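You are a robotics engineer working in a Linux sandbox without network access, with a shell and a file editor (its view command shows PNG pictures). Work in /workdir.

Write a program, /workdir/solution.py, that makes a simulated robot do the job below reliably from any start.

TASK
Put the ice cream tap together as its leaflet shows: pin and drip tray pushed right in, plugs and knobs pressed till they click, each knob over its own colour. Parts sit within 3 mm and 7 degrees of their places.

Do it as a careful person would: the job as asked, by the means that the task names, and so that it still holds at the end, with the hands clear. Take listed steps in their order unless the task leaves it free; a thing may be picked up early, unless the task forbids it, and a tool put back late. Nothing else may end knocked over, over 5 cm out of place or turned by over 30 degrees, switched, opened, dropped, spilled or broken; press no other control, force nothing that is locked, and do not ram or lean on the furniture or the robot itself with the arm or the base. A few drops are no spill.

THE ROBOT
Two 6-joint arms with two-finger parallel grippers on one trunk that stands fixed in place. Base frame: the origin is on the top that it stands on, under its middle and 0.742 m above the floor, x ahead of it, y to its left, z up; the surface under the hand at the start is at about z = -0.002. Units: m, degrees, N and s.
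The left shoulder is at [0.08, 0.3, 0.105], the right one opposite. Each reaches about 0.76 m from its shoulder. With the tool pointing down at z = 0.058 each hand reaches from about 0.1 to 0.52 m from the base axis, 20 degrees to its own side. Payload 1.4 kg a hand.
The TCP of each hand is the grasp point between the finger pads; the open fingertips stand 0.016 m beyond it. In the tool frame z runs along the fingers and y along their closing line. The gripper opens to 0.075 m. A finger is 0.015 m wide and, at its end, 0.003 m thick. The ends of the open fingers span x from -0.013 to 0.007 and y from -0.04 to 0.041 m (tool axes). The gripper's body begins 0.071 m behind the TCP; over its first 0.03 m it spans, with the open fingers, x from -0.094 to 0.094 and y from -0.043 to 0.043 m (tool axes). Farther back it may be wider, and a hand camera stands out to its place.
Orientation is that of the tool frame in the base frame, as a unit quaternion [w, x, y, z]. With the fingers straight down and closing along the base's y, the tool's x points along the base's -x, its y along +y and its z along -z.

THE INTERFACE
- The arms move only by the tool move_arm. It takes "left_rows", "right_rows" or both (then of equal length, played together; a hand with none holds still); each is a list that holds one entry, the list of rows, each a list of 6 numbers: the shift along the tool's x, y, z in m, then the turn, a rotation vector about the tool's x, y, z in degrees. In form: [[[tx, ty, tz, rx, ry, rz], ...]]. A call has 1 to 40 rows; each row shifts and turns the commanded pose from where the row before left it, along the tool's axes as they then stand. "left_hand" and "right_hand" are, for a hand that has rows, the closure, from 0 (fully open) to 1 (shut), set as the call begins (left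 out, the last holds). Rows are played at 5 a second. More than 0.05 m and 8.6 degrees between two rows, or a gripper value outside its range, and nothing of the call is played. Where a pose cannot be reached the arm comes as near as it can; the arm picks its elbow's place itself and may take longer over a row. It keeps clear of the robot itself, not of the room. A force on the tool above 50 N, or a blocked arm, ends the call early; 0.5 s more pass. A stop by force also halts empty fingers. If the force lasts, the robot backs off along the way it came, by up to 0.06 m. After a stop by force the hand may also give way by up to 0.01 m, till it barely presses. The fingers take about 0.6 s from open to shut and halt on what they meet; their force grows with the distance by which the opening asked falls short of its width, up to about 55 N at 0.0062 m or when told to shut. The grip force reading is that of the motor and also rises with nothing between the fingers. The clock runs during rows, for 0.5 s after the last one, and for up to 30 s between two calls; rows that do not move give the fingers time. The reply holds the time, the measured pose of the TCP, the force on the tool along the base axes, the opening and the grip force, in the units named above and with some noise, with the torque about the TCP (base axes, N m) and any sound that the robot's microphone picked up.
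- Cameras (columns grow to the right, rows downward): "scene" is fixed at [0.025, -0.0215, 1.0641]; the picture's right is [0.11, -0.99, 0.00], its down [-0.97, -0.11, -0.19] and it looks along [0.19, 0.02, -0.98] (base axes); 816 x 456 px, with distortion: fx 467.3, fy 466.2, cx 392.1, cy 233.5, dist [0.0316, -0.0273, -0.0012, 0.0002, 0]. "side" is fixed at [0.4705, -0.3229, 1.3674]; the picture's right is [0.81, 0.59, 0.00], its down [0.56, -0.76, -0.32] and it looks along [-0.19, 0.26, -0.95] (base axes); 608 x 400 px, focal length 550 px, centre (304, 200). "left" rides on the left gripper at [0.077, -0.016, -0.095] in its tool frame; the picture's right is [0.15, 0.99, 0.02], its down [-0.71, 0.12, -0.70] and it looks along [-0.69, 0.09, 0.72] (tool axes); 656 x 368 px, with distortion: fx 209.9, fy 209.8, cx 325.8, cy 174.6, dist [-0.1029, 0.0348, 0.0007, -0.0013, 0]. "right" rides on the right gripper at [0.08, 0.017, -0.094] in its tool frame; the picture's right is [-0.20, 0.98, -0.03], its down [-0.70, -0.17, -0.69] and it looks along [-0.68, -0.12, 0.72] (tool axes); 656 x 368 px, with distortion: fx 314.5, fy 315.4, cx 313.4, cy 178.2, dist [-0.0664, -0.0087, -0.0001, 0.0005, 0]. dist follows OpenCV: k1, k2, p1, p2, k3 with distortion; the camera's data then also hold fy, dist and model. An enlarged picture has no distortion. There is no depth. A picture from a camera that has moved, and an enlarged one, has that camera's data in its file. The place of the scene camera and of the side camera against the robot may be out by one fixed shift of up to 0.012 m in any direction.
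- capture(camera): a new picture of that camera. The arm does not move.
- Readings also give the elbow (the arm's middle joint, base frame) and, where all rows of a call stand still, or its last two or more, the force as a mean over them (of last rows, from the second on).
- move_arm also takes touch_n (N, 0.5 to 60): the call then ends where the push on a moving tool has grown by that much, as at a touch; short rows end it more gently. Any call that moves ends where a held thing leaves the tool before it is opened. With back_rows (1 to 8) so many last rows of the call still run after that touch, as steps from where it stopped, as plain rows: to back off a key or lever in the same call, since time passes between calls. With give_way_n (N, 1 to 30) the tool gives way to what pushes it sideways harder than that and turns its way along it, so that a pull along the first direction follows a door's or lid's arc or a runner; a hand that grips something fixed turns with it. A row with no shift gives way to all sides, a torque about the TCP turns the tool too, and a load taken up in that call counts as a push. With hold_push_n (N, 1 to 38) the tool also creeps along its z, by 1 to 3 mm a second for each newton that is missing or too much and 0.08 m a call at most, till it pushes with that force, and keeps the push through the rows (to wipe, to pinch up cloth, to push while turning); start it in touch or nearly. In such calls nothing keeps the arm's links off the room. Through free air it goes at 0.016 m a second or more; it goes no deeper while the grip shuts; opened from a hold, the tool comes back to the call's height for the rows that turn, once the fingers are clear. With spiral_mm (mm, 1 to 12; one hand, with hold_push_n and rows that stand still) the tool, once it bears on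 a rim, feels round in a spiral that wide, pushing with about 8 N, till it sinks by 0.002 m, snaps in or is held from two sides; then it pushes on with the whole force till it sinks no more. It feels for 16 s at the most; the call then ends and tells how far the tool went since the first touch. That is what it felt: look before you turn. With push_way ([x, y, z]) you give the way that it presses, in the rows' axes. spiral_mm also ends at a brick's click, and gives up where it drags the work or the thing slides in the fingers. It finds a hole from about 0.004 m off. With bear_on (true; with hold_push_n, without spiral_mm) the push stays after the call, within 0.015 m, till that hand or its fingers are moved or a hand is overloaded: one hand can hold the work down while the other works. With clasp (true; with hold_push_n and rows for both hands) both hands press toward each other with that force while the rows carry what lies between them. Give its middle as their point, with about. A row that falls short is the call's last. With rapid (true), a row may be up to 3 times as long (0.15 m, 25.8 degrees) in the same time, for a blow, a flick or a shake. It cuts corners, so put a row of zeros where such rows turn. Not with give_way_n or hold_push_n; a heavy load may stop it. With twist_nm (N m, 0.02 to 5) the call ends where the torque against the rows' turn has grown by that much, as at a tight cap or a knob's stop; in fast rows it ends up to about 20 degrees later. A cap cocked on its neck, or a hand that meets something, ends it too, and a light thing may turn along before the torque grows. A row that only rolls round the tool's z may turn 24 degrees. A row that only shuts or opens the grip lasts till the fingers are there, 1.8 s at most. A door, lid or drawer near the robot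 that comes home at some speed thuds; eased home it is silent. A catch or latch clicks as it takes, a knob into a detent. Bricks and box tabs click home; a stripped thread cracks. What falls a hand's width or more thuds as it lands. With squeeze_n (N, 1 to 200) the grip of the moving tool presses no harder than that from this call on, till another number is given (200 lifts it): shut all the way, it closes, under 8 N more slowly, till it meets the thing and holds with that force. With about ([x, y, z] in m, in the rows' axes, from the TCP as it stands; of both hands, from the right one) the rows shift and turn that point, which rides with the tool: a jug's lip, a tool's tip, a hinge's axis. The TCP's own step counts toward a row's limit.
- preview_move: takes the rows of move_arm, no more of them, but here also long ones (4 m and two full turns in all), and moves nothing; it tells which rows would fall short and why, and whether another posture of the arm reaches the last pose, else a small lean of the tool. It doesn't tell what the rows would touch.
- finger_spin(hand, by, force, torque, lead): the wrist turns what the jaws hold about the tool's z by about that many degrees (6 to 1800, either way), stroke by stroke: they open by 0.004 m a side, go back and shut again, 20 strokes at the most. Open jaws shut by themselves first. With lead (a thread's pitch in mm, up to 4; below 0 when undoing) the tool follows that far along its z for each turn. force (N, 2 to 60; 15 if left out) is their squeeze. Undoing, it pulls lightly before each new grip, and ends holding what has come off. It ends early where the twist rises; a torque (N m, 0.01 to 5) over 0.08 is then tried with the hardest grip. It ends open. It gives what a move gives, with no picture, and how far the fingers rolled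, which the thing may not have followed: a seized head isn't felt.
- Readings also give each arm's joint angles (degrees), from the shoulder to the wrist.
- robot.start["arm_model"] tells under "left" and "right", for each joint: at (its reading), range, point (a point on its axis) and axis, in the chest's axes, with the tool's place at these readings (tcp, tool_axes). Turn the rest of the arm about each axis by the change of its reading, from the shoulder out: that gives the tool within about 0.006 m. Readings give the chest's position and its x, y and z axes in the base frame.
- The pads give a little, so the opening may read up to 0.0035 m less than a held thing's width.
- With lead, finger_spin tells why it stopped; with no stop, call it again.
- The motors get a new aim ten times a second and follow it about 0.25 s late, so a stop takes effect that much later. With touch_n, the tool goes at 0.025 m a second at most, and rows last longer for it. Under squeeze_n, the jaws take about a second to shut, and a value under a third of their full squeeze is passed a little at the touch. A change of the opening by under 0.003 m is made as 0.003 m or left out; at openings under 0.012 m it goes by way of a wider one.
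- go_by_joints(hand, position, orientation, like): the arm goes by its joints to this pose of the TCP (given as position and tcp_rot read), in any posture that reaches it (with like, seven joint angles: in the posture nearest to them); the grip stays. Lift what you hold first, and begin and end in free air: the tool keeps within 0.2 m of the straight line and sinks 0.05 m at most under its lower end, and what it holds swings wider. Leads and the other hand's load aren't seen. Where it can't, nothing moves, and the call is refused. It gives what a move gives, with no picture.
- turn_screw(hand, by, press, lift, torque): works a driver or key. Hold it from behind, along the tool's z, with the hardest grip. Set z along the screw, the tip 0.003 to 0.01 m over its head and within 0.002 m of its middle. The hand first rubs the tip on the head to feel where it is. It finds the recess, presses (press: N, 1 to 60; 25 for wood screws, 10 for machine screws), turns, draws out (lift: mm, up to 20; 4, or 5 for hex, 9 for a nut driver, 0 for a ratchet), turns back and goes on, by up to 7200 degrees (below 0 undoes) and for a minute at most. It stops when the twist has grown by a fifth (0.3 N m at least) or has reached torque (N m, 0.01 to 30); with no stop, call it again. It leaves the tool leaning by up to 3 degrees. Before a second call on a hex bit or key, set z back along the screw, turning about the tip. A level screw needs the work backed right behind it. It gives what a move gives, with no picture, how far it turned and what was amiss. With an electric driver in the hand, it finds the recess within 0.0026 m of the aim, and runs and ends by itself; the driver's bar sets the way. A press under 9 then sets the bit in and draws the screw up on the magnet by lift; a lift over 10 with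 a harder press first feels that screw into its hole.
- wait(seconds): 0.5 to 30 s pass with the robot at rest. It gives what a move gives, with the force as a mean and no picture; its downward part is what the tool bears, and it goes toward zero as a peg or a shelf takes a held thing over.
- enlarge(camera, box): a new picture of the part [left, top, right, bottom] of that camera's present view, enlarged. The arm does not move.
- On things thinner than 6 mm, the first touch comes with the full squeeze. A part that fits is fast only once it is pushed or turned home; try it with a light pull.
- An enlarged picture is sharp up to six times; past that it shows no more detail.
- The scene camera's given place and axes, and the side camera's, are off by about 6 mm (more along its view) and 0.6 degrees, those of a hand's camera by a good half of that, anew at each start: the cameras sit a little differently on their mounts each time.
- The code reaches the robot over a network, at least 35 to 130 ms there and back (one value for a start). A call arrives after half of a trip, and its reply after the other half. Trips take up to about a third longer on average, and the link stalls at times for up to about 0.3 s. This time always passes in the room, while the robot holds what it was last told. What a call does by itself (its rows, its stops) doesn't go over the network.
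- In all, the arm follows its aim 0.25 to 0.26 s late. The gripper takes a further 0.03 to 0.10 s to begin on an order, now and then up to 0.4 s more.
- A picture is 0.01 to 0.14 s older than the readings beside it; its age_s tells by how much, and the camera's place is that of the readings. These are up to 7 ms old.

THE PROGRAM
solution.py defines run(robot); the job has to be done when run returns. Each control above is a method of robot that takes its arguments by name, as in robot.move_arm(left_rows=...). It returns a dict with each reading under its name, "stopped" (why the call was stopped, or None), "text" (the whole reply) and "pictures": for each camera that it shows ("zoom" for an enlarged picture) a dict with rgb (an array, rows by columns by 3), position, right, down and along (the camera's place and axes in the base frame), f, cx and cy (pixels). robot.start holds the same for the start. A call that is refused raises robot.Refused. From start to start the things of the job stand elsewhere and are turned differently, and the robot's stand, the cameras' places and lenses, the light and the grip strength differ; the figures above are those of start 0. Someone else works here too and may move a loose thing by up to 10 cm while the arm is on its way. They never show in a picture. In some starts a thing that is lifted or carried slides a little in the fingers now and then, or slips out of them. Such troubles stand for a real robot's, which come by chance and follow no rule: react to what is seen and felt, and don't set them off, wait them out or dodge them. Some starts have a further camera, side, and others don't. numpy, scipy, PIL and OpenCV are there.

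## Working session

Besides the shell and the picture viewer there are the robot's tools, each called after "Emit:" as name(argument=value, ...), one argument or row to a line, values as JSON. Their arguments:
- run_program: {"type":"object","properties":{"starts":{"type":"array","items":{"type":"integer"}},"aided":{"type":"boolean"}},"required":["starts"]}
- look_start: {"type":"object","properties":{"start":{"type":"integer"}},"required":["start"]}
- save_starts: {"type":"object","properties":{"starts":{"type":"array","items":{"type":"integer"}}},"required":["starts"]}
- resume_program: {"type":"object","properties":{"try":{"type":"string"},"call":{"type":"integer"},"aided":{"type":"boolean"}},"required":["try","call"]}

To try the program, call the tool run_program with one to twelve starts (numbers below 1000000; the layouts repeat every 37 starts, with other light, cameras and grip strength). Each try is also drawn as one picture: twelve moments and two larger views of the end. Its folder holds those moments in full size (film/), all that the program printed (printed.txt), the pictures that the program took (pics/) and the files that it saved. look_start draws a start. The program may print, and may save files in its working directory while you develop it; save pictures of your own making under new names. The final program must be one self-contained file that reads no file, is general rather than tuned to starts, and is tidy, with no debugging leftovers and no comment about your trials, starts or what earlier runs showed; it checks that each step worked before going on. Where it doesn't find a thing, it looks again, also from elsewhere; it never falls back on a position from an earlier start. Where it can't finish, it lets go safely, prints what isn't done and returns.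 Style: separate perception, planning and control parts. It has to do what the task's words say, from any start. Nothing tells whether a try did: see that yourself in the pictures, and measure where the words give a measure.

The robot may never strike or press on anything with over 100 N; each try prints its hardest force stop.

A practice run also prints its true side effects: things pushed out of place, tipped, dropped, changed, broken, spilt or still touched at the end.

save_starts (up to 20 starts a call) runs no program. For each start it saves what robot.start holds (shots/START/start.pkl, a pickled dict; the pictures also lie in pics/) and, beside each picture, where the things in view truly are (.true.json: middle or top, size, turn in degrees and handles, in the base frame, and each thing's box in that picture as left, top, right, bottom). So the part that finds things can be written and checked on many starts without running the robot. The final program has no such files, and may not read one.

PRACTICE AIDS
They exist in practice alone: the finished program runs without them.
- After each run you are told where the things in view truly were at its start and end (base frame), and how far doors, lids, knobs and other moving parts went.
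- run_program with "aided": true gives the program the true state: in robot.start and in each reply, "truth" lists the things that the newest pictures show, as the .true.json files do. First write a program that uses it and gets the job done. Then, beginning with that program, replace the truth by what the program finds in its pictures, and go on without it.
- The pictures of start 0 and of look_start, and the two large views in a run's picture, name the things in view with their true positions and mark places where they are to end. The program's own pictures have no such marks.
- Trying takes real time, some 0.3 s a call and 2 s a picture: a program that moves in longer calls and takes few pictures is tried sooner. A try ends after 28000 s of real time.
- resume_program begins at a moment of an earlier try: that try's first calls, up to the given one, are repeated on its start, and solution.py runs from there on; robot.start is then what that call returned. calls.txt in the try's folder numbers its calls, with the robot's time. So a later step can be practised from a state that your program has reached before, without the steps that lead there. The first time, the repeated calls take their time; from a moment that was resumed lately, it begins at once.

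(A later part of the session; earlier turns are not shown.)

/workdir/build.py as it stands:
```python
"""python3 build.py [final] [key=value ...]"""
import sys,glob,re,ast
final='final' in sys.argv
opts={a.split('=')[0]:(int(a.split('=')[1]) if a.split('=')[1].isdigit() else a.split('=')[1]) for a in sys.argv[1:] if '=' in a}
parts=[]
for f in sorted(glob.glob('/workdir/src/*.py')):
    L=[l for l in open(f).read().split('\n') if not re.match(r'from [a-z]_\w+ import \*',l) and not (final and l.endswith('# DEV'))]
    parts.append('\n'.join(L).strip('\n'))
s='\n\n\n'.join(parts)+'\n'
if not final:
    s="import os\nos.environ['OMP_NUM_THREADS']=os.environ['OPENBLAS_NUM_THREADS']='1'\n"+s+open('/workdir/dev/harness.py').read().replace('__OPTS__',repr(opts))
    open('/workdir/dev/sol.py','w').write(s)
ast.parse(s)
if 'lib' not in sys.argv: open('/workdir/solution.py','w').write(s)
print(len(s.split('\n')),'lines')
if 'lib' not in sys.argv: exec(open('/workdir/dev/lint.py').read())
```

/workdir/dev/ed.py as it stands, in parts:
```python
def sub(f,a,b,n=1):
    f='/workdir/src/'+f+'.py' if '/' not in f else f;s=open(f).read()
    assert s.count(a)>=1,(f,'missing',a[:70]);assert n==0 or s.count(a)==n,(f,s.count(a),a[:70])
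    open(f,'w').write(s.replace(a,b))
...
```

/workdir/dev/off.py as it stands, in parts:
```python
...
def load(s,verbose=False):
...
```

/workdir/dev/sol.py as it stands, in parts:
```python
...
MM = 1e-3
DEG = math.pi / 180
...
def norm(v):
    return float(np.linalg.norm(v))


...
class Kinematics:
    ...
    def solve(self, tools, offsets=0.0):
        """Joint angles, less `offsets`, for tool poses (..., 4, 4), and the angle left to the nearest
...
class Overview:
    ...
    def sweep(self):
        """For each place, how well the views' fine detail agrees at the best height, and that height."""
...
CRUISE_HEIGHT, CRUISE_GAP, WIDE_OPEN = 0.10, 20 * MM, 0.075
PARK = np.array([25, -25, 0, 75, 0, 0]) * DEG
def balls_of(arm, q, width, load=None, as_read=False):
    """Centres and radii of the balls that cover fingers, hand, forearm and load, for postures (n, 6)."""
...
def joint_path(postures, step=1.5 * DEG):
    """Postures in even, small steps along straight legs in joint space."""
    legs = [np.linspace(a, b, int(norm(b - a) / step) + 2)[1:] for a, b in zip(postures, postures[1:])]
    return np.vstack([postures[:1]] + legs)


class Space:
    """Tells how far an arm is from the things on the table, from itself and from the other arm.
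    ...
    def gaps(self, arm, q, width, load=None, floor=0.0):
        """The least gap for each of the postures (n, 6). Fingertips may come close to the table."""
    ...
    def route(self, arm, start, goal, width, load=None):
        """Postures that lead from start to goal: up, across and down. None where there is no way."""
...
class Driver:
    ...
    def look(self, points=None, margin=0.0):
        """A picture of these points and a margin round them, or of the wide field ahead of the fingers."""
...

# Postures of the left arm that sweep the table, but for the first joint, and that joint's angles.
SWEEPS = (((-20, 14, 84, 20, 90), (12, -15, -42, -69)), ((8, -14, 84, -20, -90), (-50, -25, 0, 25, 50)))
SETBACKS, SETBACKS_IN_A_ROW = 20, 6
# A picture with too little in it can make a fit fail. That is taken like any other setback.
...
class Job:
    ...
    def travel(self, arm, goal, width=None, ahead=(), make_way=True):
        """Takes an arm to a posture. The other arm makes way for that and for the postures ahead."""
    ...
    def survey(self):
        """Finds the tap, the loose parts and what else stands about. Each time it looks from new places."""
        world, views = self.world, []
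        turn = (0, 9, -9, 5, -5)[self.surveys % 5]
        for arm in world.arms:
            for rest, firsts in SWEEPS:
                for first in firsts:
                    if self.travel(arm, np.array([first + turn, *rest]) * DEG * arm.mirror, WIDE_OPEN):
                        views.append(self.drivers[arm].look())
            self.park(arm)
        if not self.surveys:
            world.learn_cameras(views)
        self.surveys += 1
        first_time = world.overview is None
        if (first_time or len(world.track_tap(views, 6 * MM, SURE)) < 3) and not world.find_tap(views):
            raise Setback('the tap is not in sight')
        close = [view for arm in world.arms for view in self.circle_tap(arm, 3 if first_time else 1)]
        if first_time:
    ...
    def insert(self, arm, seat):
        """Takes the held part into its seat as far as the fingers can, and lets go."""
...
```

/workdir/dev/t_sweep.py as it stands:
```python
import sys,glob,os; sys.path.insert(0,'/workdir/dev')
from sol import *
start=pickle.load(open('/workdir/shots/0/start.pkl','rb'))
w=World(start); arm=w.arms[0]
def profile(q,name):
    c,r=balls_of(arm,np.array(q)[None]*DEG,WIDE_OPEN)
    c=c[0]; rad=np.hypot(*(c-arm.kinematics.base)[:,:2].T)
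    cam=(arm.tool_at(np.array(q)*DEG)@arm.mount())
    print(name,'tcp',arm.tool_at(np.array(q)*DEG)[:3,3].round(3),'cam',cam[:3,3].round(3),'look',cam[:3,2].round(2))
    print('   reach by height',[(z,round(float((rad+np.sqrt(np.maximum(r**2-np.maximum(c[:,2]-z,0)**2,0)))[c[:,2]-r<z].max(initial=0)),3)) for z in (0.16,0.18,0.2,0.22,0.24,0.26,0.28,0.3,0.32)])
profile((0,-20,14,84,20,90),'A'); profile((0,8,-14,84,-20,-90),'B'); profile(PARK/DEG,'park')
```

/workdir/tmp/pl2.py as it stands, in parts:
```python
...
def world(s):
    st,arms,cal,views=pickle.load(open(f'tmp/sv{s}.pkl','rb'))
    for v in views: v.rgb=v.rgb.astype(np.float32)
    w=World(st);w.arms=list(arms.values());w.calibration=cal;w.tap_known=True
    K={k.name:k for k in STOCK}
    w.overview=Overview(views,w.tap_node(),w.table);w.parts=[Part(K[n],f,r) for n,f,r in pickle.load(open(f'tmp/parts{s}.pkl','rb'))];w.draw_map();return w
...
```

```bash
cd /workdir && cat src/i_control.py
```

```text
from h_planning import *

# ======================================================================================
# Control: one arm
# ======================================================================================


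class Setback(Exception):
    """A step did not work out; the bench has to be looked over before going on."""


class Slipped(Setback):
    """The held part lies so differently in the fingers that the way to its seat has to be planned afresh."""


class Driver:
    """Moves one arm. The arm trails the pose that it is told (its aim), so small moves are made by
    shifting the aim by what the readings still lack."""

    STIFFNESS = np.array([80.0, 80, 80, 10, 10, 10])
    SWIRL = np.vstack([(0.3, 0), (0.65, 0), ring(np.arange(19) * math.pi / 9)[:, :2], (0.5, 0), (0, 0)])
    BAND = np.array([[-0.3, -0.7, -0.4, -0.6, -0.3, -0.3], [0.3, 0.4, 0.6, 0.2, 0.3, 0.3]]) * DEG

    def __init__(self, robot, world, arm, team):
        self.robot, self.world, self.arm, self.team = robot, world, arm, team
        self.aim, self.aim_known, self.band = arm.read, True, self.BAND.copy()
        self.clicks, self.leaning = 0, 0

    @property
    def aimed(self):
        return self.arm.kinematics.solve(self.aim)[0]

    @property
    def lag(self):
        return self.aimed - self.arm.q

    @property
    def strain(self):
        """How far the aim lies beyond the tool, apart from what the joints' friction explains."""
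        return (self.aim - self.arm.kinematics.forward(self.arm.q + np.clip(self.lag, *self.band)))[:3, 3]

    def send(self, poses, width=None):
        """Plays these poses as rows, and one more that stands still."""
        hand, poses = self.arm.hand, list(poses) + [poses[-1]]
        for first in range(0, len(poses), 40):
            batch = poses[first:first + 40]
            rows = [(twist_between(a, b) / [1, 1, 1, DEG, DEG, DEG]).tolist() for a, b in zip([self.aim] + batch, batch)]
            options = {hand + '_rows': [rows]}
            if width is not None and first == 0:
                options[hand + '_hand'] = float(np.clip(1 - width / WIDE_OPEN, 0, 1))
            self.aim = batch[-1]
            self.call(self.robot.move_arm, **options)

    def call(self, control, **options):
        """Uses one of the robot's controls. A stop takes the aims of both arms to where they are."""
        try:
            reply = control(**options)
            self.world.note(reply)
            self.clicks += any(sound in str(reply.get('heard')) for sound in ('click', 'snap'))
            self.leaning = max(map(int, re.findall(r'leant on [^|\n]*?up to (\d+)', reply['text'])), default=0)
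            self.aim_known &= not any('out of reach' in key for key in reply)
            trouble = reply['stopped']
        except self.robot.Refused as refusal:
            trouble = str(refusal)
        if trouble:
            for driver in self.team.values():
                driver.aim, driver.aim_known = driver.arm.read, False
            raise Setback('the %s arm was stopped: %s' % (self.arm.hand, trouble))

    def renew_aim(self):
        """After a stop, or rows that fell short, the aim is only roughly known. In free air, this sets it afresh."""
        if not self.aim_known:
            x, y, z, w = Rotation.from_matrix(self.aim[:3, :3]).as_quat().tolist()
            with contextlib.suppress(Setback):
                self.call(self.robot.go_by_joints, hand=self.arm.hand, position=self.aim[:3, 3].tolist(),
                          orientation=[w, x, y, z], like=self.arm.angles)
                self.aim_known, self.band = True, self.BAND.copy()
            log('renewed', self.aim_known, (self.lag / DEG).round(2))  # DEV

    def follow(self, postures, width=None):
        """Goes through these postures, slowly at both ends."""
        kinematics = self.arm.kinematics
        postures = np.clip(postures, kinematics.low + 0.3 * DEG, kinematics.high - 0.3 * DEG)
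        poses = kinematics.forward(joint_path(np.vstack([self.aimed, postures]), 0.5 * DEG))
        steps = np.array([twist_between(a, b) for a, b in zip(poses, poses[1:])])
        rows = np.cumsum(np.maximum(np.linalg.norm(steps[:, :3], axis=1) / 0.042,
                                    np.linalg.norm(steps[:, 3:], axis=1) / (7.3 * DEG)))
        marks = [0.25]
        while marks[-1] < rows[-1]:
            marks.append(marks[-1] + min(1.0, 0.25 + 0.3 * min(marks[-1], rows[-1] - marks[-1])))
        self.send(poses[np.searchsorted(rows, marks, 'right')], width)

    def grip(self, width):
        self.send([self.aim] * 4, width)

    def nudge(self, tool, free=True):
        """Shifts the aim by what the joints lack to this pose of the tool. A joint stays put within a band
        of lags, so the lag skips most of that band where the joint is to turn back. Moves in `free` air
        tell where the band's edges lie."""
        arm, start, lag, leaning = self.arm, self.arm.q, self.lag, self.leaning
        goal, room = arm.joints_for(tool)
        if room < -1.5 * DEG:
            raise Setback('the %s arm cannot reach there' % arm.hand)
        low, high = self.band.mean(0) + np.outer([-1, 1], np.maximum(np.ptp(self.band, axis=0) / 2 - 0.18 * DEG, 0))
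        self.follow([goal + np.select([goal > start + 0.06 * DEG, goal < start - 0.06 * DEG],
                                      [np.maximum(lag, high), np.minimum(lag, low)], lag)])
        log('  nudge', *[(v / DEG).round(2).tolist() for v in (start, goal - start, arm.q - start, lag, self.lag, *self.band)], free)  # DEV
        for side, moved in enumerate((arm.q < start - 0.25 * DEG, arm.q > start + 0.25 * DEG)):
            change = 0.3 * np.clip(self.lag - self.band[side], -DEG, DEG) * (moved & free)
            self.band[side] += change
            self.band[1 - side] += 0.3 * change
        if free and norm(self.strain) > 6 * MM: log('strain %.1f' % (norm(self.strain) / MM), arm.force)  # DEV
        if (free and norm(self.strain) > 15 * MM) or self.leaning > leaning + 2:
            self.relax()
            self.aim_known = False
            raise Setback('the %s arm meets something' % arm.hand)

    def settle(self, tool, tolerance, point=PINCH[:3, 3], way=np.zeros(3), tries=4):
        """Nudges till a point that rides with the tool is where this pose has it. A miss along `way`
        counts little. Tells the miss."""
        for left in range(tries, -1, -1):
            miss = apply(self.arm.tool, point) - apply(tool, point)
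            miss = norm(miss - 0.75 * way * (miss @ way))
            if miss < tolerance or not left:
                return miss
            self.nudge(tool)

    def glide(self, tool, step, free=True):
        """Goes straight to a pose, and corrects the way at each step."""
        start = self.arm.tool
        count = math.ceil(norm(tool[:3, 3] - start[:3, 3]) / step)
        for k in range(count):
            self.nudge(blend(start, tool, (k + 1) / count), free)

    def feed(self, tool, way, marks, most=10.0, sideways=None):
        """Goes on along a line through a pose, from mark to mark. Where the tool sticks, it feels about along
        the two directions `sideways`, if given. Where going on takes a push of more than `most`, or the tool
        stays far behind, it stops. Tells how far the tool got."""
        force, strain, reached, sway = self.arm.force, self.strain, 0.0, 0.0
        for before, mark in zip([0.0] + list(marks), marks):
            if mark < min(reached, marks[-1]):
                continue
            was, goal = reached, min(mark, reached + max(1.5 * (mark - before), 3 * MM))
            for _ in range(2):
                self.nudge(shift(way * goal) @ tool, False)
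                stuck = (self.arm.tool - tool)[:3, 3] @ way < min(goal - 2 * MM, was + 1.3 * MM)
                if not stuck or (self.strain - strain) @ way > 2.5 * MM:
                    break
            sway = min(max(sway + 3 * MM, 5 * MM), 11 * MM) * stuck
            if stuck and sideways is not None:
                self.send([shift(sway * offset @ sideways) @ self.aim for offset in self.SWIRL])
            reached = (self.arm.tool - tool)[:3, 3] @ way
            push, behind = (force - self.arm.force) @ way, (self.strain - strain) @ way
            log('  feed %.1f reached %.1f push %.1f behind %.1f' % (mark / MM, reached / MM, push / 1, behind / MM), 'STIR' * bool(stuck and sideways is not None), (twist_between(shift(way * reached) @ tool, self.arm.tool) / [MM, MM, MM, DEG, DEG, DEG]).round(1))  # DEV
            if push > most or behind > 15 * MM:
                break
        return reached

    def bear(self, posture, force):
        """Aims beyond a posture by as much as makes the fingertips push with that force."""
        wrench = np.append(force, np.cross(0.016 * self.arm.read[:3, 2], force))
        self.follow([posture + self.arm.kinematics.jacobian(self.arm.q).T @ wrench / self.STIFFNESS])

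    def press(self, tool, way, force):
        """Presses along a line through a pose, harder and harder, till something clicks or that force is reached.
        The jolt of a part that snaps in may stop the arm; that is no setback."""
        free = self.arm.force  # DEV
        for push in np.linspace(0, force, math.ceil(force / 6) + 1)[1:]:
            if self.clicks:
                return
            reached = (self.arm.tool - tool)[:3, 3] @ way
            try:
                self.bear(self.arm.joints_for(shift(way * reached) @ tool)[0] + self.band.mean(0), way * push)
            except Setback:
                if not self.clicks:
                    raise
            log('  press', push, self.arm.force - free, ((self.arm.tool - tool)[:3, 3] / MM).round(1), (twist_between(tool, self.arm.tool)[3:] / DEG).round(1))  # DEV

    def relax(self):
        """Takes the aim back to where the arm is, so that the hand presses on nothing."""
        self.follow([self.arm.q + self.band.mean(0)])

    def look(self, points=None, margin=0.0):
        """A picture of these points and a margin round them, or of the wide field ahead of the fingers."""
        lens = self.arm.lens
        size, centre = np.array(np.shape(lens['rgb'])[1::-1]), np.array([lens['cx'], lens['cy']])
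        if points is None:
            half = min(size[0] / 2, 1.1 * lens['f']) * size / size[0]
            middle = centre - [0, 0.33 * lens['f']]
        else:
            local = apply(inverse(self.arm.tool @ self.arm.mount()), points)
            local = np.vstack([local + side * margin * (EX + EY) for side in (-1, 1)])
            flat = np.clip(local[:, :2] / np.maximum(local[:, 2:], 0.02), -1.2, 1.2)
            square = (flat ** 2).sum(1, keepdims=True)
            bent = flat * (1 + square * (lens['dist'][0] + square * lens['dist'][1]))
            pixels = np.clip(centre + lens['f'] * bent, 0, size)
            half, middle = np.maximum(np.ptp(pixels, axis=0) / 2, 56), (pixels.min(0) + pixels.max(0)) / 2
        middle = np.clip(middle, half, size - half)
        picture = self.robot.enlarge(camera=self.arm.hand, box=[int(v) for v in (*(middle - half), *(middle + half))])
        return HandView(self.arm, picture['pictures']['zoom'], self.world.other(self.arm))
```

```bash
cd /workdir && python3 - <<'E'
import pickle,json,glob,cv2,numpy as np
for s in range(8):
    d=pickle.load(open(f'shots/{s}/start.pkl','rb'))
    print(s,[(k,p['rgb'].shape[1::-1],round(p['f'])) for k,p in d['pictures'].items()], np.round(d['pictures']['side']['position'],2))
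d=pickle.load(open('shots/5/start.pkl','rb'))
a=cv2.resize(d['pictures']['scene']['rgb'],None,fx=1.5,fy=1.5); b=cv2.resize(d['pictures']['side']['rgb'],None,fx=1.5,fy=1.5)
w=max(a.shape[1],b.shape[1])
print(a.shape,b.shape)
cv2.imwrite('tmp/m.png',np.vstack([np.pad(x,((0,0),(0,w-x.shape[1]),(0,0))) for x in (a,b)])[...,::-1])
E
ls runs/030_start150 runs/030_start150/dbg | head; grep -h stock runs/030_start15*/dbg/log.txt | head -3
```

```text
0 [('scene', (816, 456), 467), ('right', (656, 368), 314), ('left', (656, 368), 210), ('side', (608, 400), 550)] [ 0.47 -0.32  1.37]
1 [('scene', (816, 456), 569), ('right', (656, 368), 198), ('left', (656, 368), 208), ('side', (608, 400), 550)] [ 0.57 -0.13  1.35]
2 [('scene', (816, 456), 596), ('right', (656, 368), 204), ('left', (656, 368), 189), ('side', (608, 400), 550)] [-0.13  0.1   1.35]
3 [('scene', (816, 456), 617), ('right', (656, 368), 180), ('left', (656, 368), 191), ('side', (608, 400), 418)] [0.3  0.15 1.04]
4 [('scene', (816, 456), 648), ('right', (656, 368), 186), ('left', (656, 368), 172), ('side', (608, 400), 550)] [ 0.13 -0.01  1.02]
5 [('scene', (816, 456), 617), ('right', (656, 368), 216), ('left', (656, 368), 193), ('side', (608, 400), 435)] [0.13 0.03 0.97]
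6 [('scene', (816, 456), 515), ('right', (656, 368), 220), ('left', (656, 368), 189), ('side', (608, 400), 478)] [0.08 0.2  0.95]
7 [('scene', (816, 456), 629), ('right', (656, 368), 205), ('left', (656, 368), 213), ('side', (608, 400), 550)] [-0.04 -0.35  1.37]
(684, 1224, 3) (600, 912, 3)
runs/030_start150:
calls.txt
dbg
film.png
printed.txt
solution.py

runs/030_start150/dbg:
0060_rec.jpg
0064_rec.jpg
[56 123s] stock [('drip ', 0.81), ('valve', 0.75), ('valve', 0.67), ('valve', 0.65), ('plug', 0.62), ('plug', 0.6), ('vanil', 0.57), ('berry', 0.66), ('cocoa', 0.61), ('pin', 0.56), ('lever', 0.47), ('lever', 0.44), ('lever', 0.42)]
[56 128s] stock [('drip ', 0.89), ('valve', 0.79), ('valve', 0.71), ('valve', 0.69), ('plug', 0.74), ('plug', 0.7), ('vanil', 0.72), ('berry', 0.56), ('cocoa', 0.75), ('pin', 0.54), ('lever', 0.62), ('lever', 0.58), ('lever', 0.54)]
[754 1204s] stock [('valve', 0.79), ('valve', 0.71), ('valve', 0.69), ('plug', 0.74), ('plug', 0.7), ('pin', 0.54), ('lever', 0.62), ('lever', 0.58), ('lever', 0.54), ('drip ', 0.87), ('vanil', 0.52), ('berry', 0.52), ('cocoa', 0.73)]
```

View /workdir/tmp/m.png

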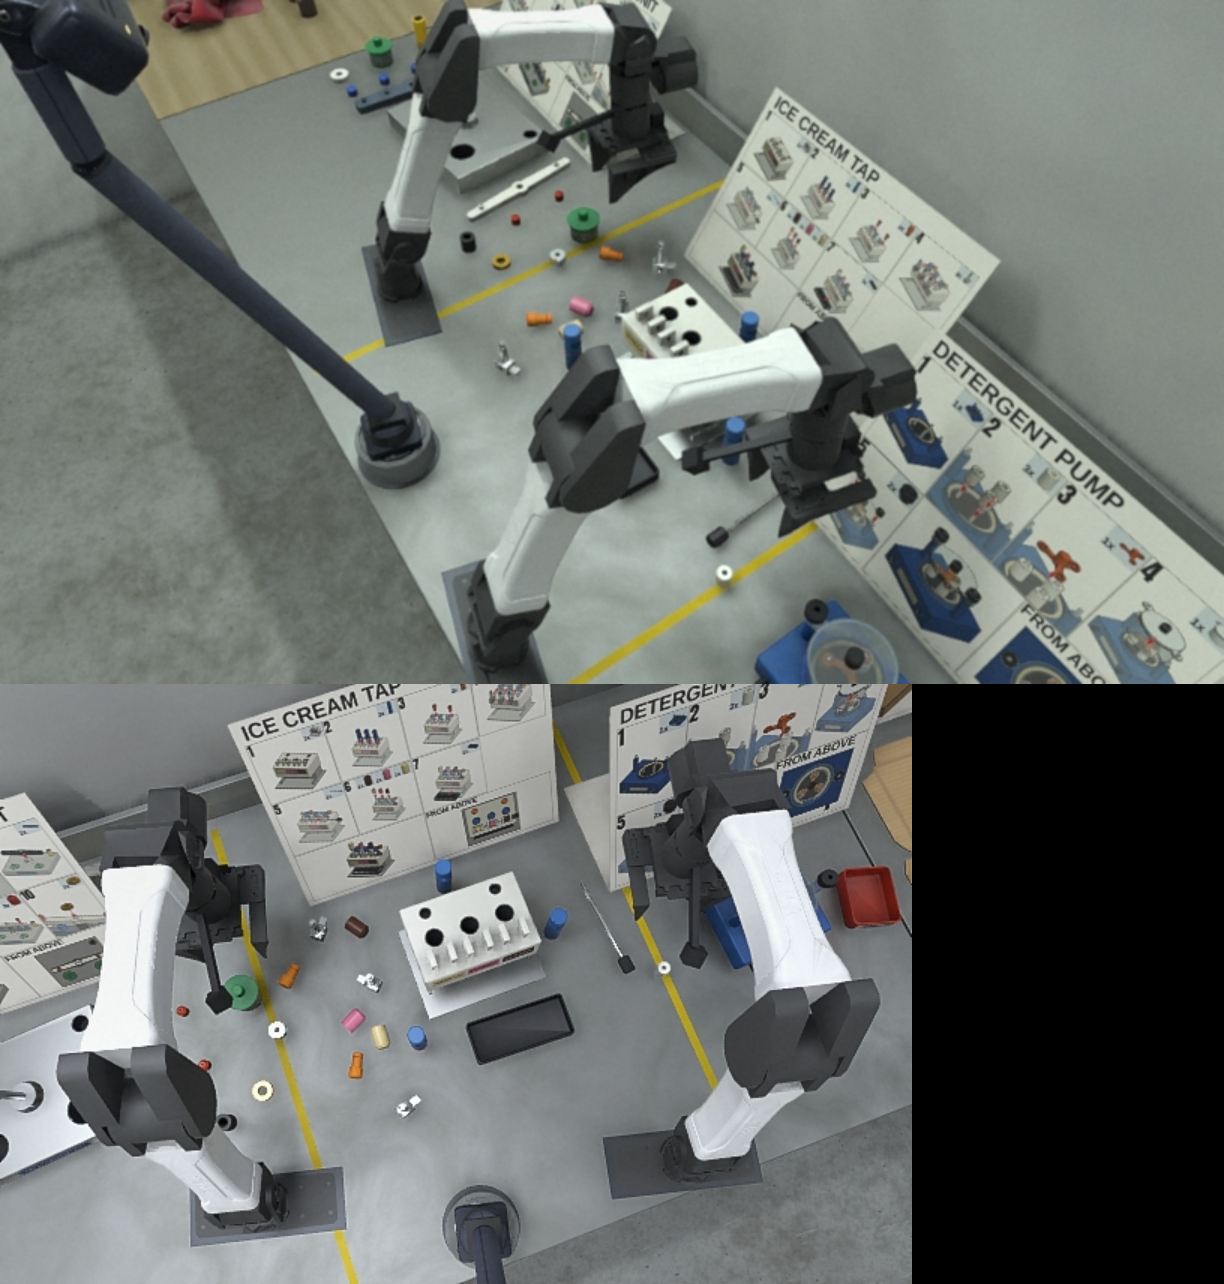

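```bash
cd /workdir && python3 - <<'E'
import pickle,json,glob,cv2,numpy as np
d=pickle.load(open('shots/5/start.pkl','rb'))['pictures']
def ray(p,uv):
    K=np.array([[p['f'],0,p['cx']],[0,p.get('fy',p['f']),p['cy']],[0,0,1]])
    x,y=cv2.undistortPoints(np.array([[uv]],float)/1.5,K,np.array(p.get('dist',[0]*5),float)).ravel()
    r=x*np.array(p['right'])+y*np.array(p['down'])+np.array(p['along']); return np.array(p['position']),r/np.linalg.norm(r)
def tri(a,b):
    A=np.zeros((3,3));B=np.zeros(3);L=[ray(d['scene'],a),ray(d['side'],b)]
    for o,r in L:
        M=np.eye(3)-np.outer(r,r);A+=M;B+=M@o
    X=np.linalg.solve(A,B); return X.round(3),round(float(np.linalg.norm(np.cross(X-L[0][0],L[0][1]))),4)
print(tri((777,88),(227,38)),tri((686,260),(309,220)))
print(tri((938,332),(610,23)),tri((815,522),(611,205)))
E
cat >> dev/t_sweep.py <<'E'
for q in [(0,8,-26,86,-20,-90),(0,5,-24,86,-20,-90),(0,2,-20,86,-20,-90),(0,-2,-16,86,-20,-90),(0,0,-20,84,-20,-90),(0,4,-24,84,-20,-90),(0,-20,-2,84,20,90),(0,-28,8,84,20,90)]: profile(q,str(q))
print(arm.kinematics.low/DEG,arm.kinematics.high/DEG,arm.kinematics.base)
E
python3 dev/t_sweep.py | tail -17
```

```text
(array([0.638, 0.257, 0.266]), 0.0016) (array([ 0.499,  0.225, -0.008]), 0.002)
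(array([ 0.616, -0.213,  0.258]), 0.0021) (array([ 0.483, -0.26 , -0.026]), 0.0002)
(0, 8, -26, 86, -20, -90) tcp [0.412 0.202 0.3  ] cam [0.382 0.161 0.414] look [ 0.26  0.4  -0.88]
   reach by height [(0.16, 0.0), (0.18, 0.0), (0.2, 0.0), (0.22, 0.0), (0.24, 0.0), (0.26, 0.0), (0.28, 0.34), (0.3, 0.408), (0.32, 0.409)]
(0, 5, -24, 86, -20, -90) tcp [0.399 0.202 0.306] cam [0.368 0.161 0.42 ] look [ 0.27  0.4  -0.87]
   reach by height [(0.16, 0.0), (0.18, 0.0), (0.2, 0.0), (0.22, 0.0), (0.24, 0.0), (0.26, 0.0), (0.28, 0.328), (0.3, 0.329), (0.32, 0.397)]
(0, 2, -20, 86, -20, -90) tcp [0.384 0.202 0.302] cam [0.355 0.161 0.417] look [ 0.26  0.4  -0.88]
   reach by height [(0.16, 0.0), (0.18, 0.0), (0.2, 0.0), (0.22, 0.0), (0.24, 0.0), (0.26, 0.0), (0.28, 0.314), (0.3, 0.314), (0.32, 0.383)]
(0, -2, -16, 86, -20, -90) tcp [0.366 0.202 0.302] cam [0.336 0.161 0.417] look [ 0.26  0.4  -0.88]
   reach by height [(0.16, 0.0), (0.18, 0.0), (0.2, 0.0), (0.22, 0.0), (0.24, 0.0), (0.26, 0.0), (0.28, 0.297), (0.3, 0.297), (0.32, 0.365)]
(0, 0, -20, 84, -20, -90) tcp [0.384 0.202 0.316] cam [0.347 0.161 0.428] look [ 0.32  0.4  -0.86]
   reach by height [(0.16, 0.0), (0.18, 0.0), (0.2, 0.0), (0.22, 0.0), (0.24, 0.0), (0.26, 0.0), (0.28, 0.0), (0.3, 0.316), (0.32, 0.381)]
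(0, 4, -24, 84, -20, -90) tcp [0.402 0.202 0.315] cam [0.365 0.161 0.427] look [ 0.32  0.4  -0.86]
   reach by height [(0.16, 0.0), (0.18, 0.0), (0.2, 0.0), (0.22, 0.0), (0.24, 0.0), (0.26, 0.0), (0.28, 0.0), (0.3, 0.333), (0.32, 0.399)]
(0, -20, -2, 84, 20, 90) tcp [0.295 0.398 0.31 ] cam [0.227 0.439 0.407] look [ 0.51 -0.4  -0.76]
   reach by height [(0.16, 0.0), (0.18, 0.0), (0.2, 0.0), (0.22, 0.0), (0.24, 0.0), (0.26, 0.0), (0.28, 0.233), (0.3, 0.235), (0.32, 0.298)]
(0, -28, 8, 84, 20, 90) tcp [0.26  0.398 0.285] cam [0.195 0.439 0.383] look [ 0.48 -0.4  -0.78]
   reach by height [(0.16, 0.0), (0.18, 0.0), (0.2, 0.0), (0.22, 0.0), (0.24, 0.0), (0.26, 0.204), (0.28, 0.204), (0.3, 0.265), (0.32, 0.265)]
[-173.  -88.  -88.  -88.  -88. -118.] [148. 118.  85.  88.  88. 118.] [0.06  0.3   0.105]
```

```bash
cd /workdir && cat dev/ed.py && python3 - <<'E'
import sys; sys.path.insert(0,'dev')
from ed import *
sub('j_job','''# Postures of the left arm that sweep the table, but for the first joint, and that joint's angles.
SWEEPS = (((-20, 14, 84, 20, 90), (12, -15, -42, -69)), ((8, -14, 84, -20, -90), (-50, -25, 0, 25, 50)))
''','')
sub('j_job','''            for rest, firsts in SWEEPS:
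                for first in firsts:
                    if self.travel(arm, np.array([first + turn, *rest]) * DEG * arm.mirror, WIDE_OPEN):
                        views.append(self.drivers[arm].look())
''','''            for posture in plan_sweeps(world, arm, turn):
                if self.travel(arm, posture, WIDE_OPEN):
                    views.append(self.drivers[arm].look())
''')
sub('h_planning','''# ======================================================================================


def plan_looks(''','''# ======================================================================================

# Sweeps of the left arm over the table: the first joint's angles, and those of the other joints with the hand
# low, and with the hand clear of any leaflet.
SWEEPS = (((12, -15, -42, -69), (-20, 14, 84, 20, 90), (-24, 13, 85, 20, 90)),
          ((-50, -25, 0, 25, 50), (8, -14, 84, -20, -90), (2, -26, 85, -20, -90)))


def plan_sweeps(world, arm, turn):
    """Postures for wide views of the table, swung by so many degrees. They are low only where the map leaves room."""
    low, high = (np.array([(first + turn, *sweep[k]) for sweep in SWEEPS for first in sweep[0]]) * DEG * arm.mirror
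                 for k in (1, 2))
    if world.overview is None:
        return high
    return np.where(Space(world).gaps(arm, low, WIDE_OPEN)[:, None] > 1.5 * CRUISE_GAP, low, high)


def plan_looks(''')
E
cat >> dev/t_sweep.py <<'E'
print()
for s in SWEEPS: profile((0,*s[2]),'high')
for a in w.arms:
    P=plan_sweeps(w,a,0); sp=Space(w)
    print((sp.gaps(a,P,WIDE_OPEN)/MM).round())
    seq=[PARK*a.mirror,*P,PARK*a.mirror]
    for s,g in zip(seq,seq[1:]):
        r=sp.route(a,s,g,WIDE_OPEN); path=joint_path(np.vstack([s,*r]))
        c,rr=balls_of(a,path,WIDE_OPEN); rad=np.linalg.norm((c-a.kinematics.base)[...,:2],axis=2)+rr
        low=c[...,2]-rr
        print([len(x) for x in r],'reach below .24/.28/.30',[round(float(rad[low<z].max(initial=0)),3) for z in (.24,.28,.30)])
E
python3 build.py lib; python3 dev/t_sweep.py | tail -26
```

```text
def sub(f,a,b,n=1):
    f='/workdir/src/'+f+'.py' if '/' not in f else f;s=open(f).read()
    assert s.count(a)>=1,(f,'missing',a[:70]);assert n==0 or s.count(a)==n,(f,s.count(a),a[:70])
    open(f,'w').write(s.replace(a,b))
def between(f,a,b,new):
    f='/workdir/src/'+f+'.py' if '/' not in f else f;s=open(f).read()
    assert s.count(a)==1,(f,s.count(a),a);i=s.index(a);j=len(s) if b is None else s.index(b,i+1)
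    open(f,'w').write(s[:i]+new+s[j:])
3085 lines
high tcp [0.261 0.398 0.245] cam [0.214 0.439 0.353] look [ 0.34 -0.4  -0.85]
   reach by height [(0.16, 0.0), (0.18, 0.0), (0.2, 0.0), (0.22, 0.197), (0.24, 0.263), (0.26, 0.267), (0.28, 0.267), (0.3, 0.267), (0.32, 0.267)]
high tcp [0.393 0.202 0.335] cam [0.35  0.161 0.445] look [ 0.36  0.4  -0.84]
   reach by height [(0.16, 0.0), (0.18, 0.0), (0.2, 0.0), (0.22, 0.0), (0.24, 0.0), (0.26, 0.0), (0.28, 0.0), (0.3, 0.0), (0.32, 0.325)]
[35. 35. 35. 35. 35. 35. 35. 35. 35.]
[0, 1, 0] reach below .24/.28/.30 [0.265, 0.267, 0.276]
[0, 1, 0] reach below .24/.28/.30 [0.265, 0.267, 0.267]
[0, 1, 0] reach below .24/.28/.30 [0.265, 0.267, 0.267]
[0, 1, 0] reach below .24/.28/.30 [0.265, 0.267, 0.267]
[0, 1, 0] reach below .24/.28/.30 [0.265, 0.31, 0.337]
[0, 1, 0] reach below .24/.28/.30 [0.0, 0.0, 0.0]
[0, 1, 0] reach below .24/.28/.30 [0.0, 0.0, 0.0]
[0, 1, 0] reach below .24/.28/.30 [0.0, 0.0, 0.0]
[0, 1, 0] reach below .24/.28/.30 [0.0, 0.0, 0.0]
[0, 1, 0] reach below .24/.28/.30 [0.0, 0.27, 0.32]
[35. 35. 35. 35. 35. 35. 35. 35. 35.]
[0, 1, 0] reach below .24/.28/.30 [0.265, 0.267, 0.276]
[0, 1, 0] reach below .24/.28/.30 [0.265, 0.267, 0.267]
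[0, 1, 0] reach below .24/.28/.30 [0.265, 0.267, 0.267]
[0, 1, 0] reach below .24/.28/.30 [0.265, 0.267, 0.267]
[0, 1, 0] reach below .24/.28/.30 [0.265, 0.31, 0.337]
[0, 1, 0] reach below .24/.28/.30 [0.0, 0.0, 0.0]
[0, 1, 0] reach below .24/.28/.30 [0.0, 0.0, 0.0]
[0, 1, 0] reach below .24/.28/.30 [0.0, 0.0, 0.0]
[0, 1, 0] reach below .24/.28/.30 [0.0, 0.0, 0.0]
[0, 1, 0] reach below .24/.28/.30 [0.0, 0.27, 0.32]
```

```bash
cd /workdir && python3 build.py stop=0 && cat dev/sum.sh dev/lg.sh && cat dev/harness.py | head -120
```

```text
3085 lines
#!/bin/bash
# sum.sh run : one line per start
for d in /workdir/runs/$(printf %03d $1)_start*; do echo "== ${d##*_}: $(grep -c 'picked' $d/dbg/log.txt) picks, $(grep -c "heard" $d/dbg/log.txt) sounds"; grep "SETBACK\|FINISH\|END\|Error\|thud" $d/dbg/log.txt | cut -c1-170; done
#!/bin/bash
# lg.sh run start [from] [to]
awk -v a=${3:-0} -v b=${4:-99999} '{n=substr($1,2)+0; if(substr($1,1,1)!="[" || (n>=a && n<=b)) print}' /workdir/runs/$(printf %03d $1)_start$2/dbg/log.txt | grep -v "${SKIP:-  nudge\|  feed\|  tap \|travel\|CHECKP\|\] cal}" | sed 's/  */ /g; s/\[ /[/g; s/array//g; s/np.float64//g' | cut -c1-${W:-170}

# ---- DEV harness ----
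import pickle, os, sys, time, traceback, types, gzip
np.set_printoptions(precision=3, suppress=True, linewidth=220)
H = types.SimpleNamespace(n=0, t=0.0, f=None, t0=time.time(), pics=0, opts=__OPTS__, seats=0)


def log(*a):
    if H.f: print(f'[{H.n} {H.t:.0f}s]', *a, file=H.f, flush=True)
    else: print(*a)


class _P(pickle.Pickler):
    def persistent_id(self, o):
        if isinstance(o, Kind): return ('kind', o.name)
        if isinstance(o, Wrapped): return ('robot', 0)
        if isinstance(o, type) and globals().get(o.__name__) is o and o.__module__ == World.__module__: return ('cls', o.__name__)
        return None
    def reducer_override(self, o):
        if isinstance(o, np.ndarray) and o.dtype == np.float32 and o.ndim == 3 and o.shape[2] == 3 and o.size > 50000:
            return np.asarray, (o.astype(np.float16), 'float32')
        return NotImplemented


class _U(pickle.Unpickler):
    def persistent_load(self, k):
        return {x.name: x for x in STOCK}[k[1]] if k[0] == 'kind' else None if k[0] == 'robot' else globals()[k[1]]


def dump(tag, o):
    if H.f:
        with open(f'dbg/{H.n:04d}_{tag}.pkl', 'wb') as f: _P(f).dump(o)


def undump(path):
    return _U(open(path, 'rb')).load()


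def slim(world):
    w = copy.copy(world)
    if w.overview: w.overview = types.SimpleNamespace(blockers=w.overview.blockers, boards=w.overview.boards, once_bare=getattr(w.overview, "once_bare", np.zeros(MAP_SHAPE, bool)))
    return w


def checkpoint(job):
    o = job.world.overview
    job.world.overview = slim(job.world).overview
    job.at = H.t
    dump('ck', job)
    job.world.overview = o
    log('CHECKPOINT real %.0f cpu %.0f pics %d' % (time.time() - H.t0, time.process_time(), H.pics))
    if H.seats >= H.opts.get('stop', 999) or H.t > H.opts.get('tmax', 2600): raise SystemExit
    H.seats += 1


def show(tag, views, nodes):
    if not H.f and not H.opts.get('show'): return
    out = []
    for view in views:
        im = np.ascontiguousarray(np.clip(view.rgb[..., ::-1], 0, 255).astype(np.uint8))
        for node in nodes:
            if node.traced:
                t = Trace(view, node, nodes, 1.2 * MM)
                if len(t.points): t.measure(0.4 * MM)
                for p, f in zip(t.pixels, t.fit): cv2.circle(im, tuple(int(x) for x in p * 16), 22, (0, 255, 0) if f > .25 else (0, 0, 255), -1, cv2.LINE_AA, 4)
        out.append(cv2.resize(im, None, fx=480 / im.shape[0], fy=480 / im.shape[0], interpolation=cv2.INTER_AREA)[:480])
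    cv2.imwrite(f'dbg/{H.n:04d}_{tag}.jpg' if H.f else H.opts['show'], np.hstack(out))


def show_map(world):
    h = world.heights()
    im = cv2.applyColorMap(np.clip(h / .28 * 255, 0, 255).astype(np.uint8), cv2.COLORMAP_TURBO)
    im[h < .002] = 225; im[(h < .002) & world.covered] = 170
    cv2.imwrite(f'dbg/{H.n:04d}_map.png' if H.f else 'tmp/m.png', im[60:368, 72:580][::-1, ::-1])


class Wrapped:
    def __init__(self, robot):
        self.robot, self.start, self.Refused = robot, robot.start, robot.Refused
        self.calls = open('dbg/calls.txt', 'w')

    def __getattr__(self, name):
        def call(**k):
            r = getattr(self.robot, name)(**k)
            H.n += 1; H.t = r.get('t', H.t); H.pics += name in ('enlarge', 'capture')
            print(H.n, name, r['text'].replace('\n', ' | '), file=self.calls, flush=True)
            extra = {a: b for a, b in r.items() if not a.startswith(('left_', 'right_', 'chest', 'left joints', 'right joints')) and a not in ('t', 'text', 'pictures') and b}
            extra.pop("head pan, tilt", 0)
            if extra: log("!!", name, extra)
            if H.n > H.opts.get("calls", 1e9): raise SystemExit
            return r
        return call


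def _spied(name):
    plain = getattr(World, name)
    def spy(self, *a, **k):
        if H.opts.get('spy', 1): dump(name, (slim(self), a, k))
        return plain(self, *a, **k)
    setattr(World, name, spy)


for _name in ('recognise', 'watch_held', 'watch_seated'): _spied(_name)
_run = run


def run(robot):
    cv2.setNumThreads(1)
    os.makedirs('dbg', exist_ok=True)
    H.f, H.t0, robot = open('dbg/log.txt', 'w'), time.time(), Wrapped(robot)
    try:
        if H.opts.get('resume') and robot.start['t'] > 1:
            paths = ['/workdir/runs/%03d_start%d/dbg/%04d_ck.pkl' % tuple(map(int, p.split(':'))) for p in H.opts['resume'].split(',')]
            job, path = min(((undump(p), p) for p in paths), key=lambda jp: sum(norm(a.read[:3, 3] - robot.start[a.hand + '_position']) for a in jp[0].world.arms) if 'left_position' in robot.start else abs(getattr(jp[0], 'at', 0) - robot.start['t']))
            H.n = 0 + int(os.path.basename(path)[:4])
            log('resumed', path, robot.start['t'], list(robot.start))
            for d in job.drivers.values(): d.robot = robot; d.leaning = 0; d.team = job.drivers
            job.robot = robot
            for old, new in zip(sum(job.steps, []), sum(leaflet_steps(job.world.flavours), [])):
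                old.__dict__.update({k: v for k, v in new.__dict__.items() if k not in old.__dict__ or k not in ('part', 'done', 'clicked')})
```

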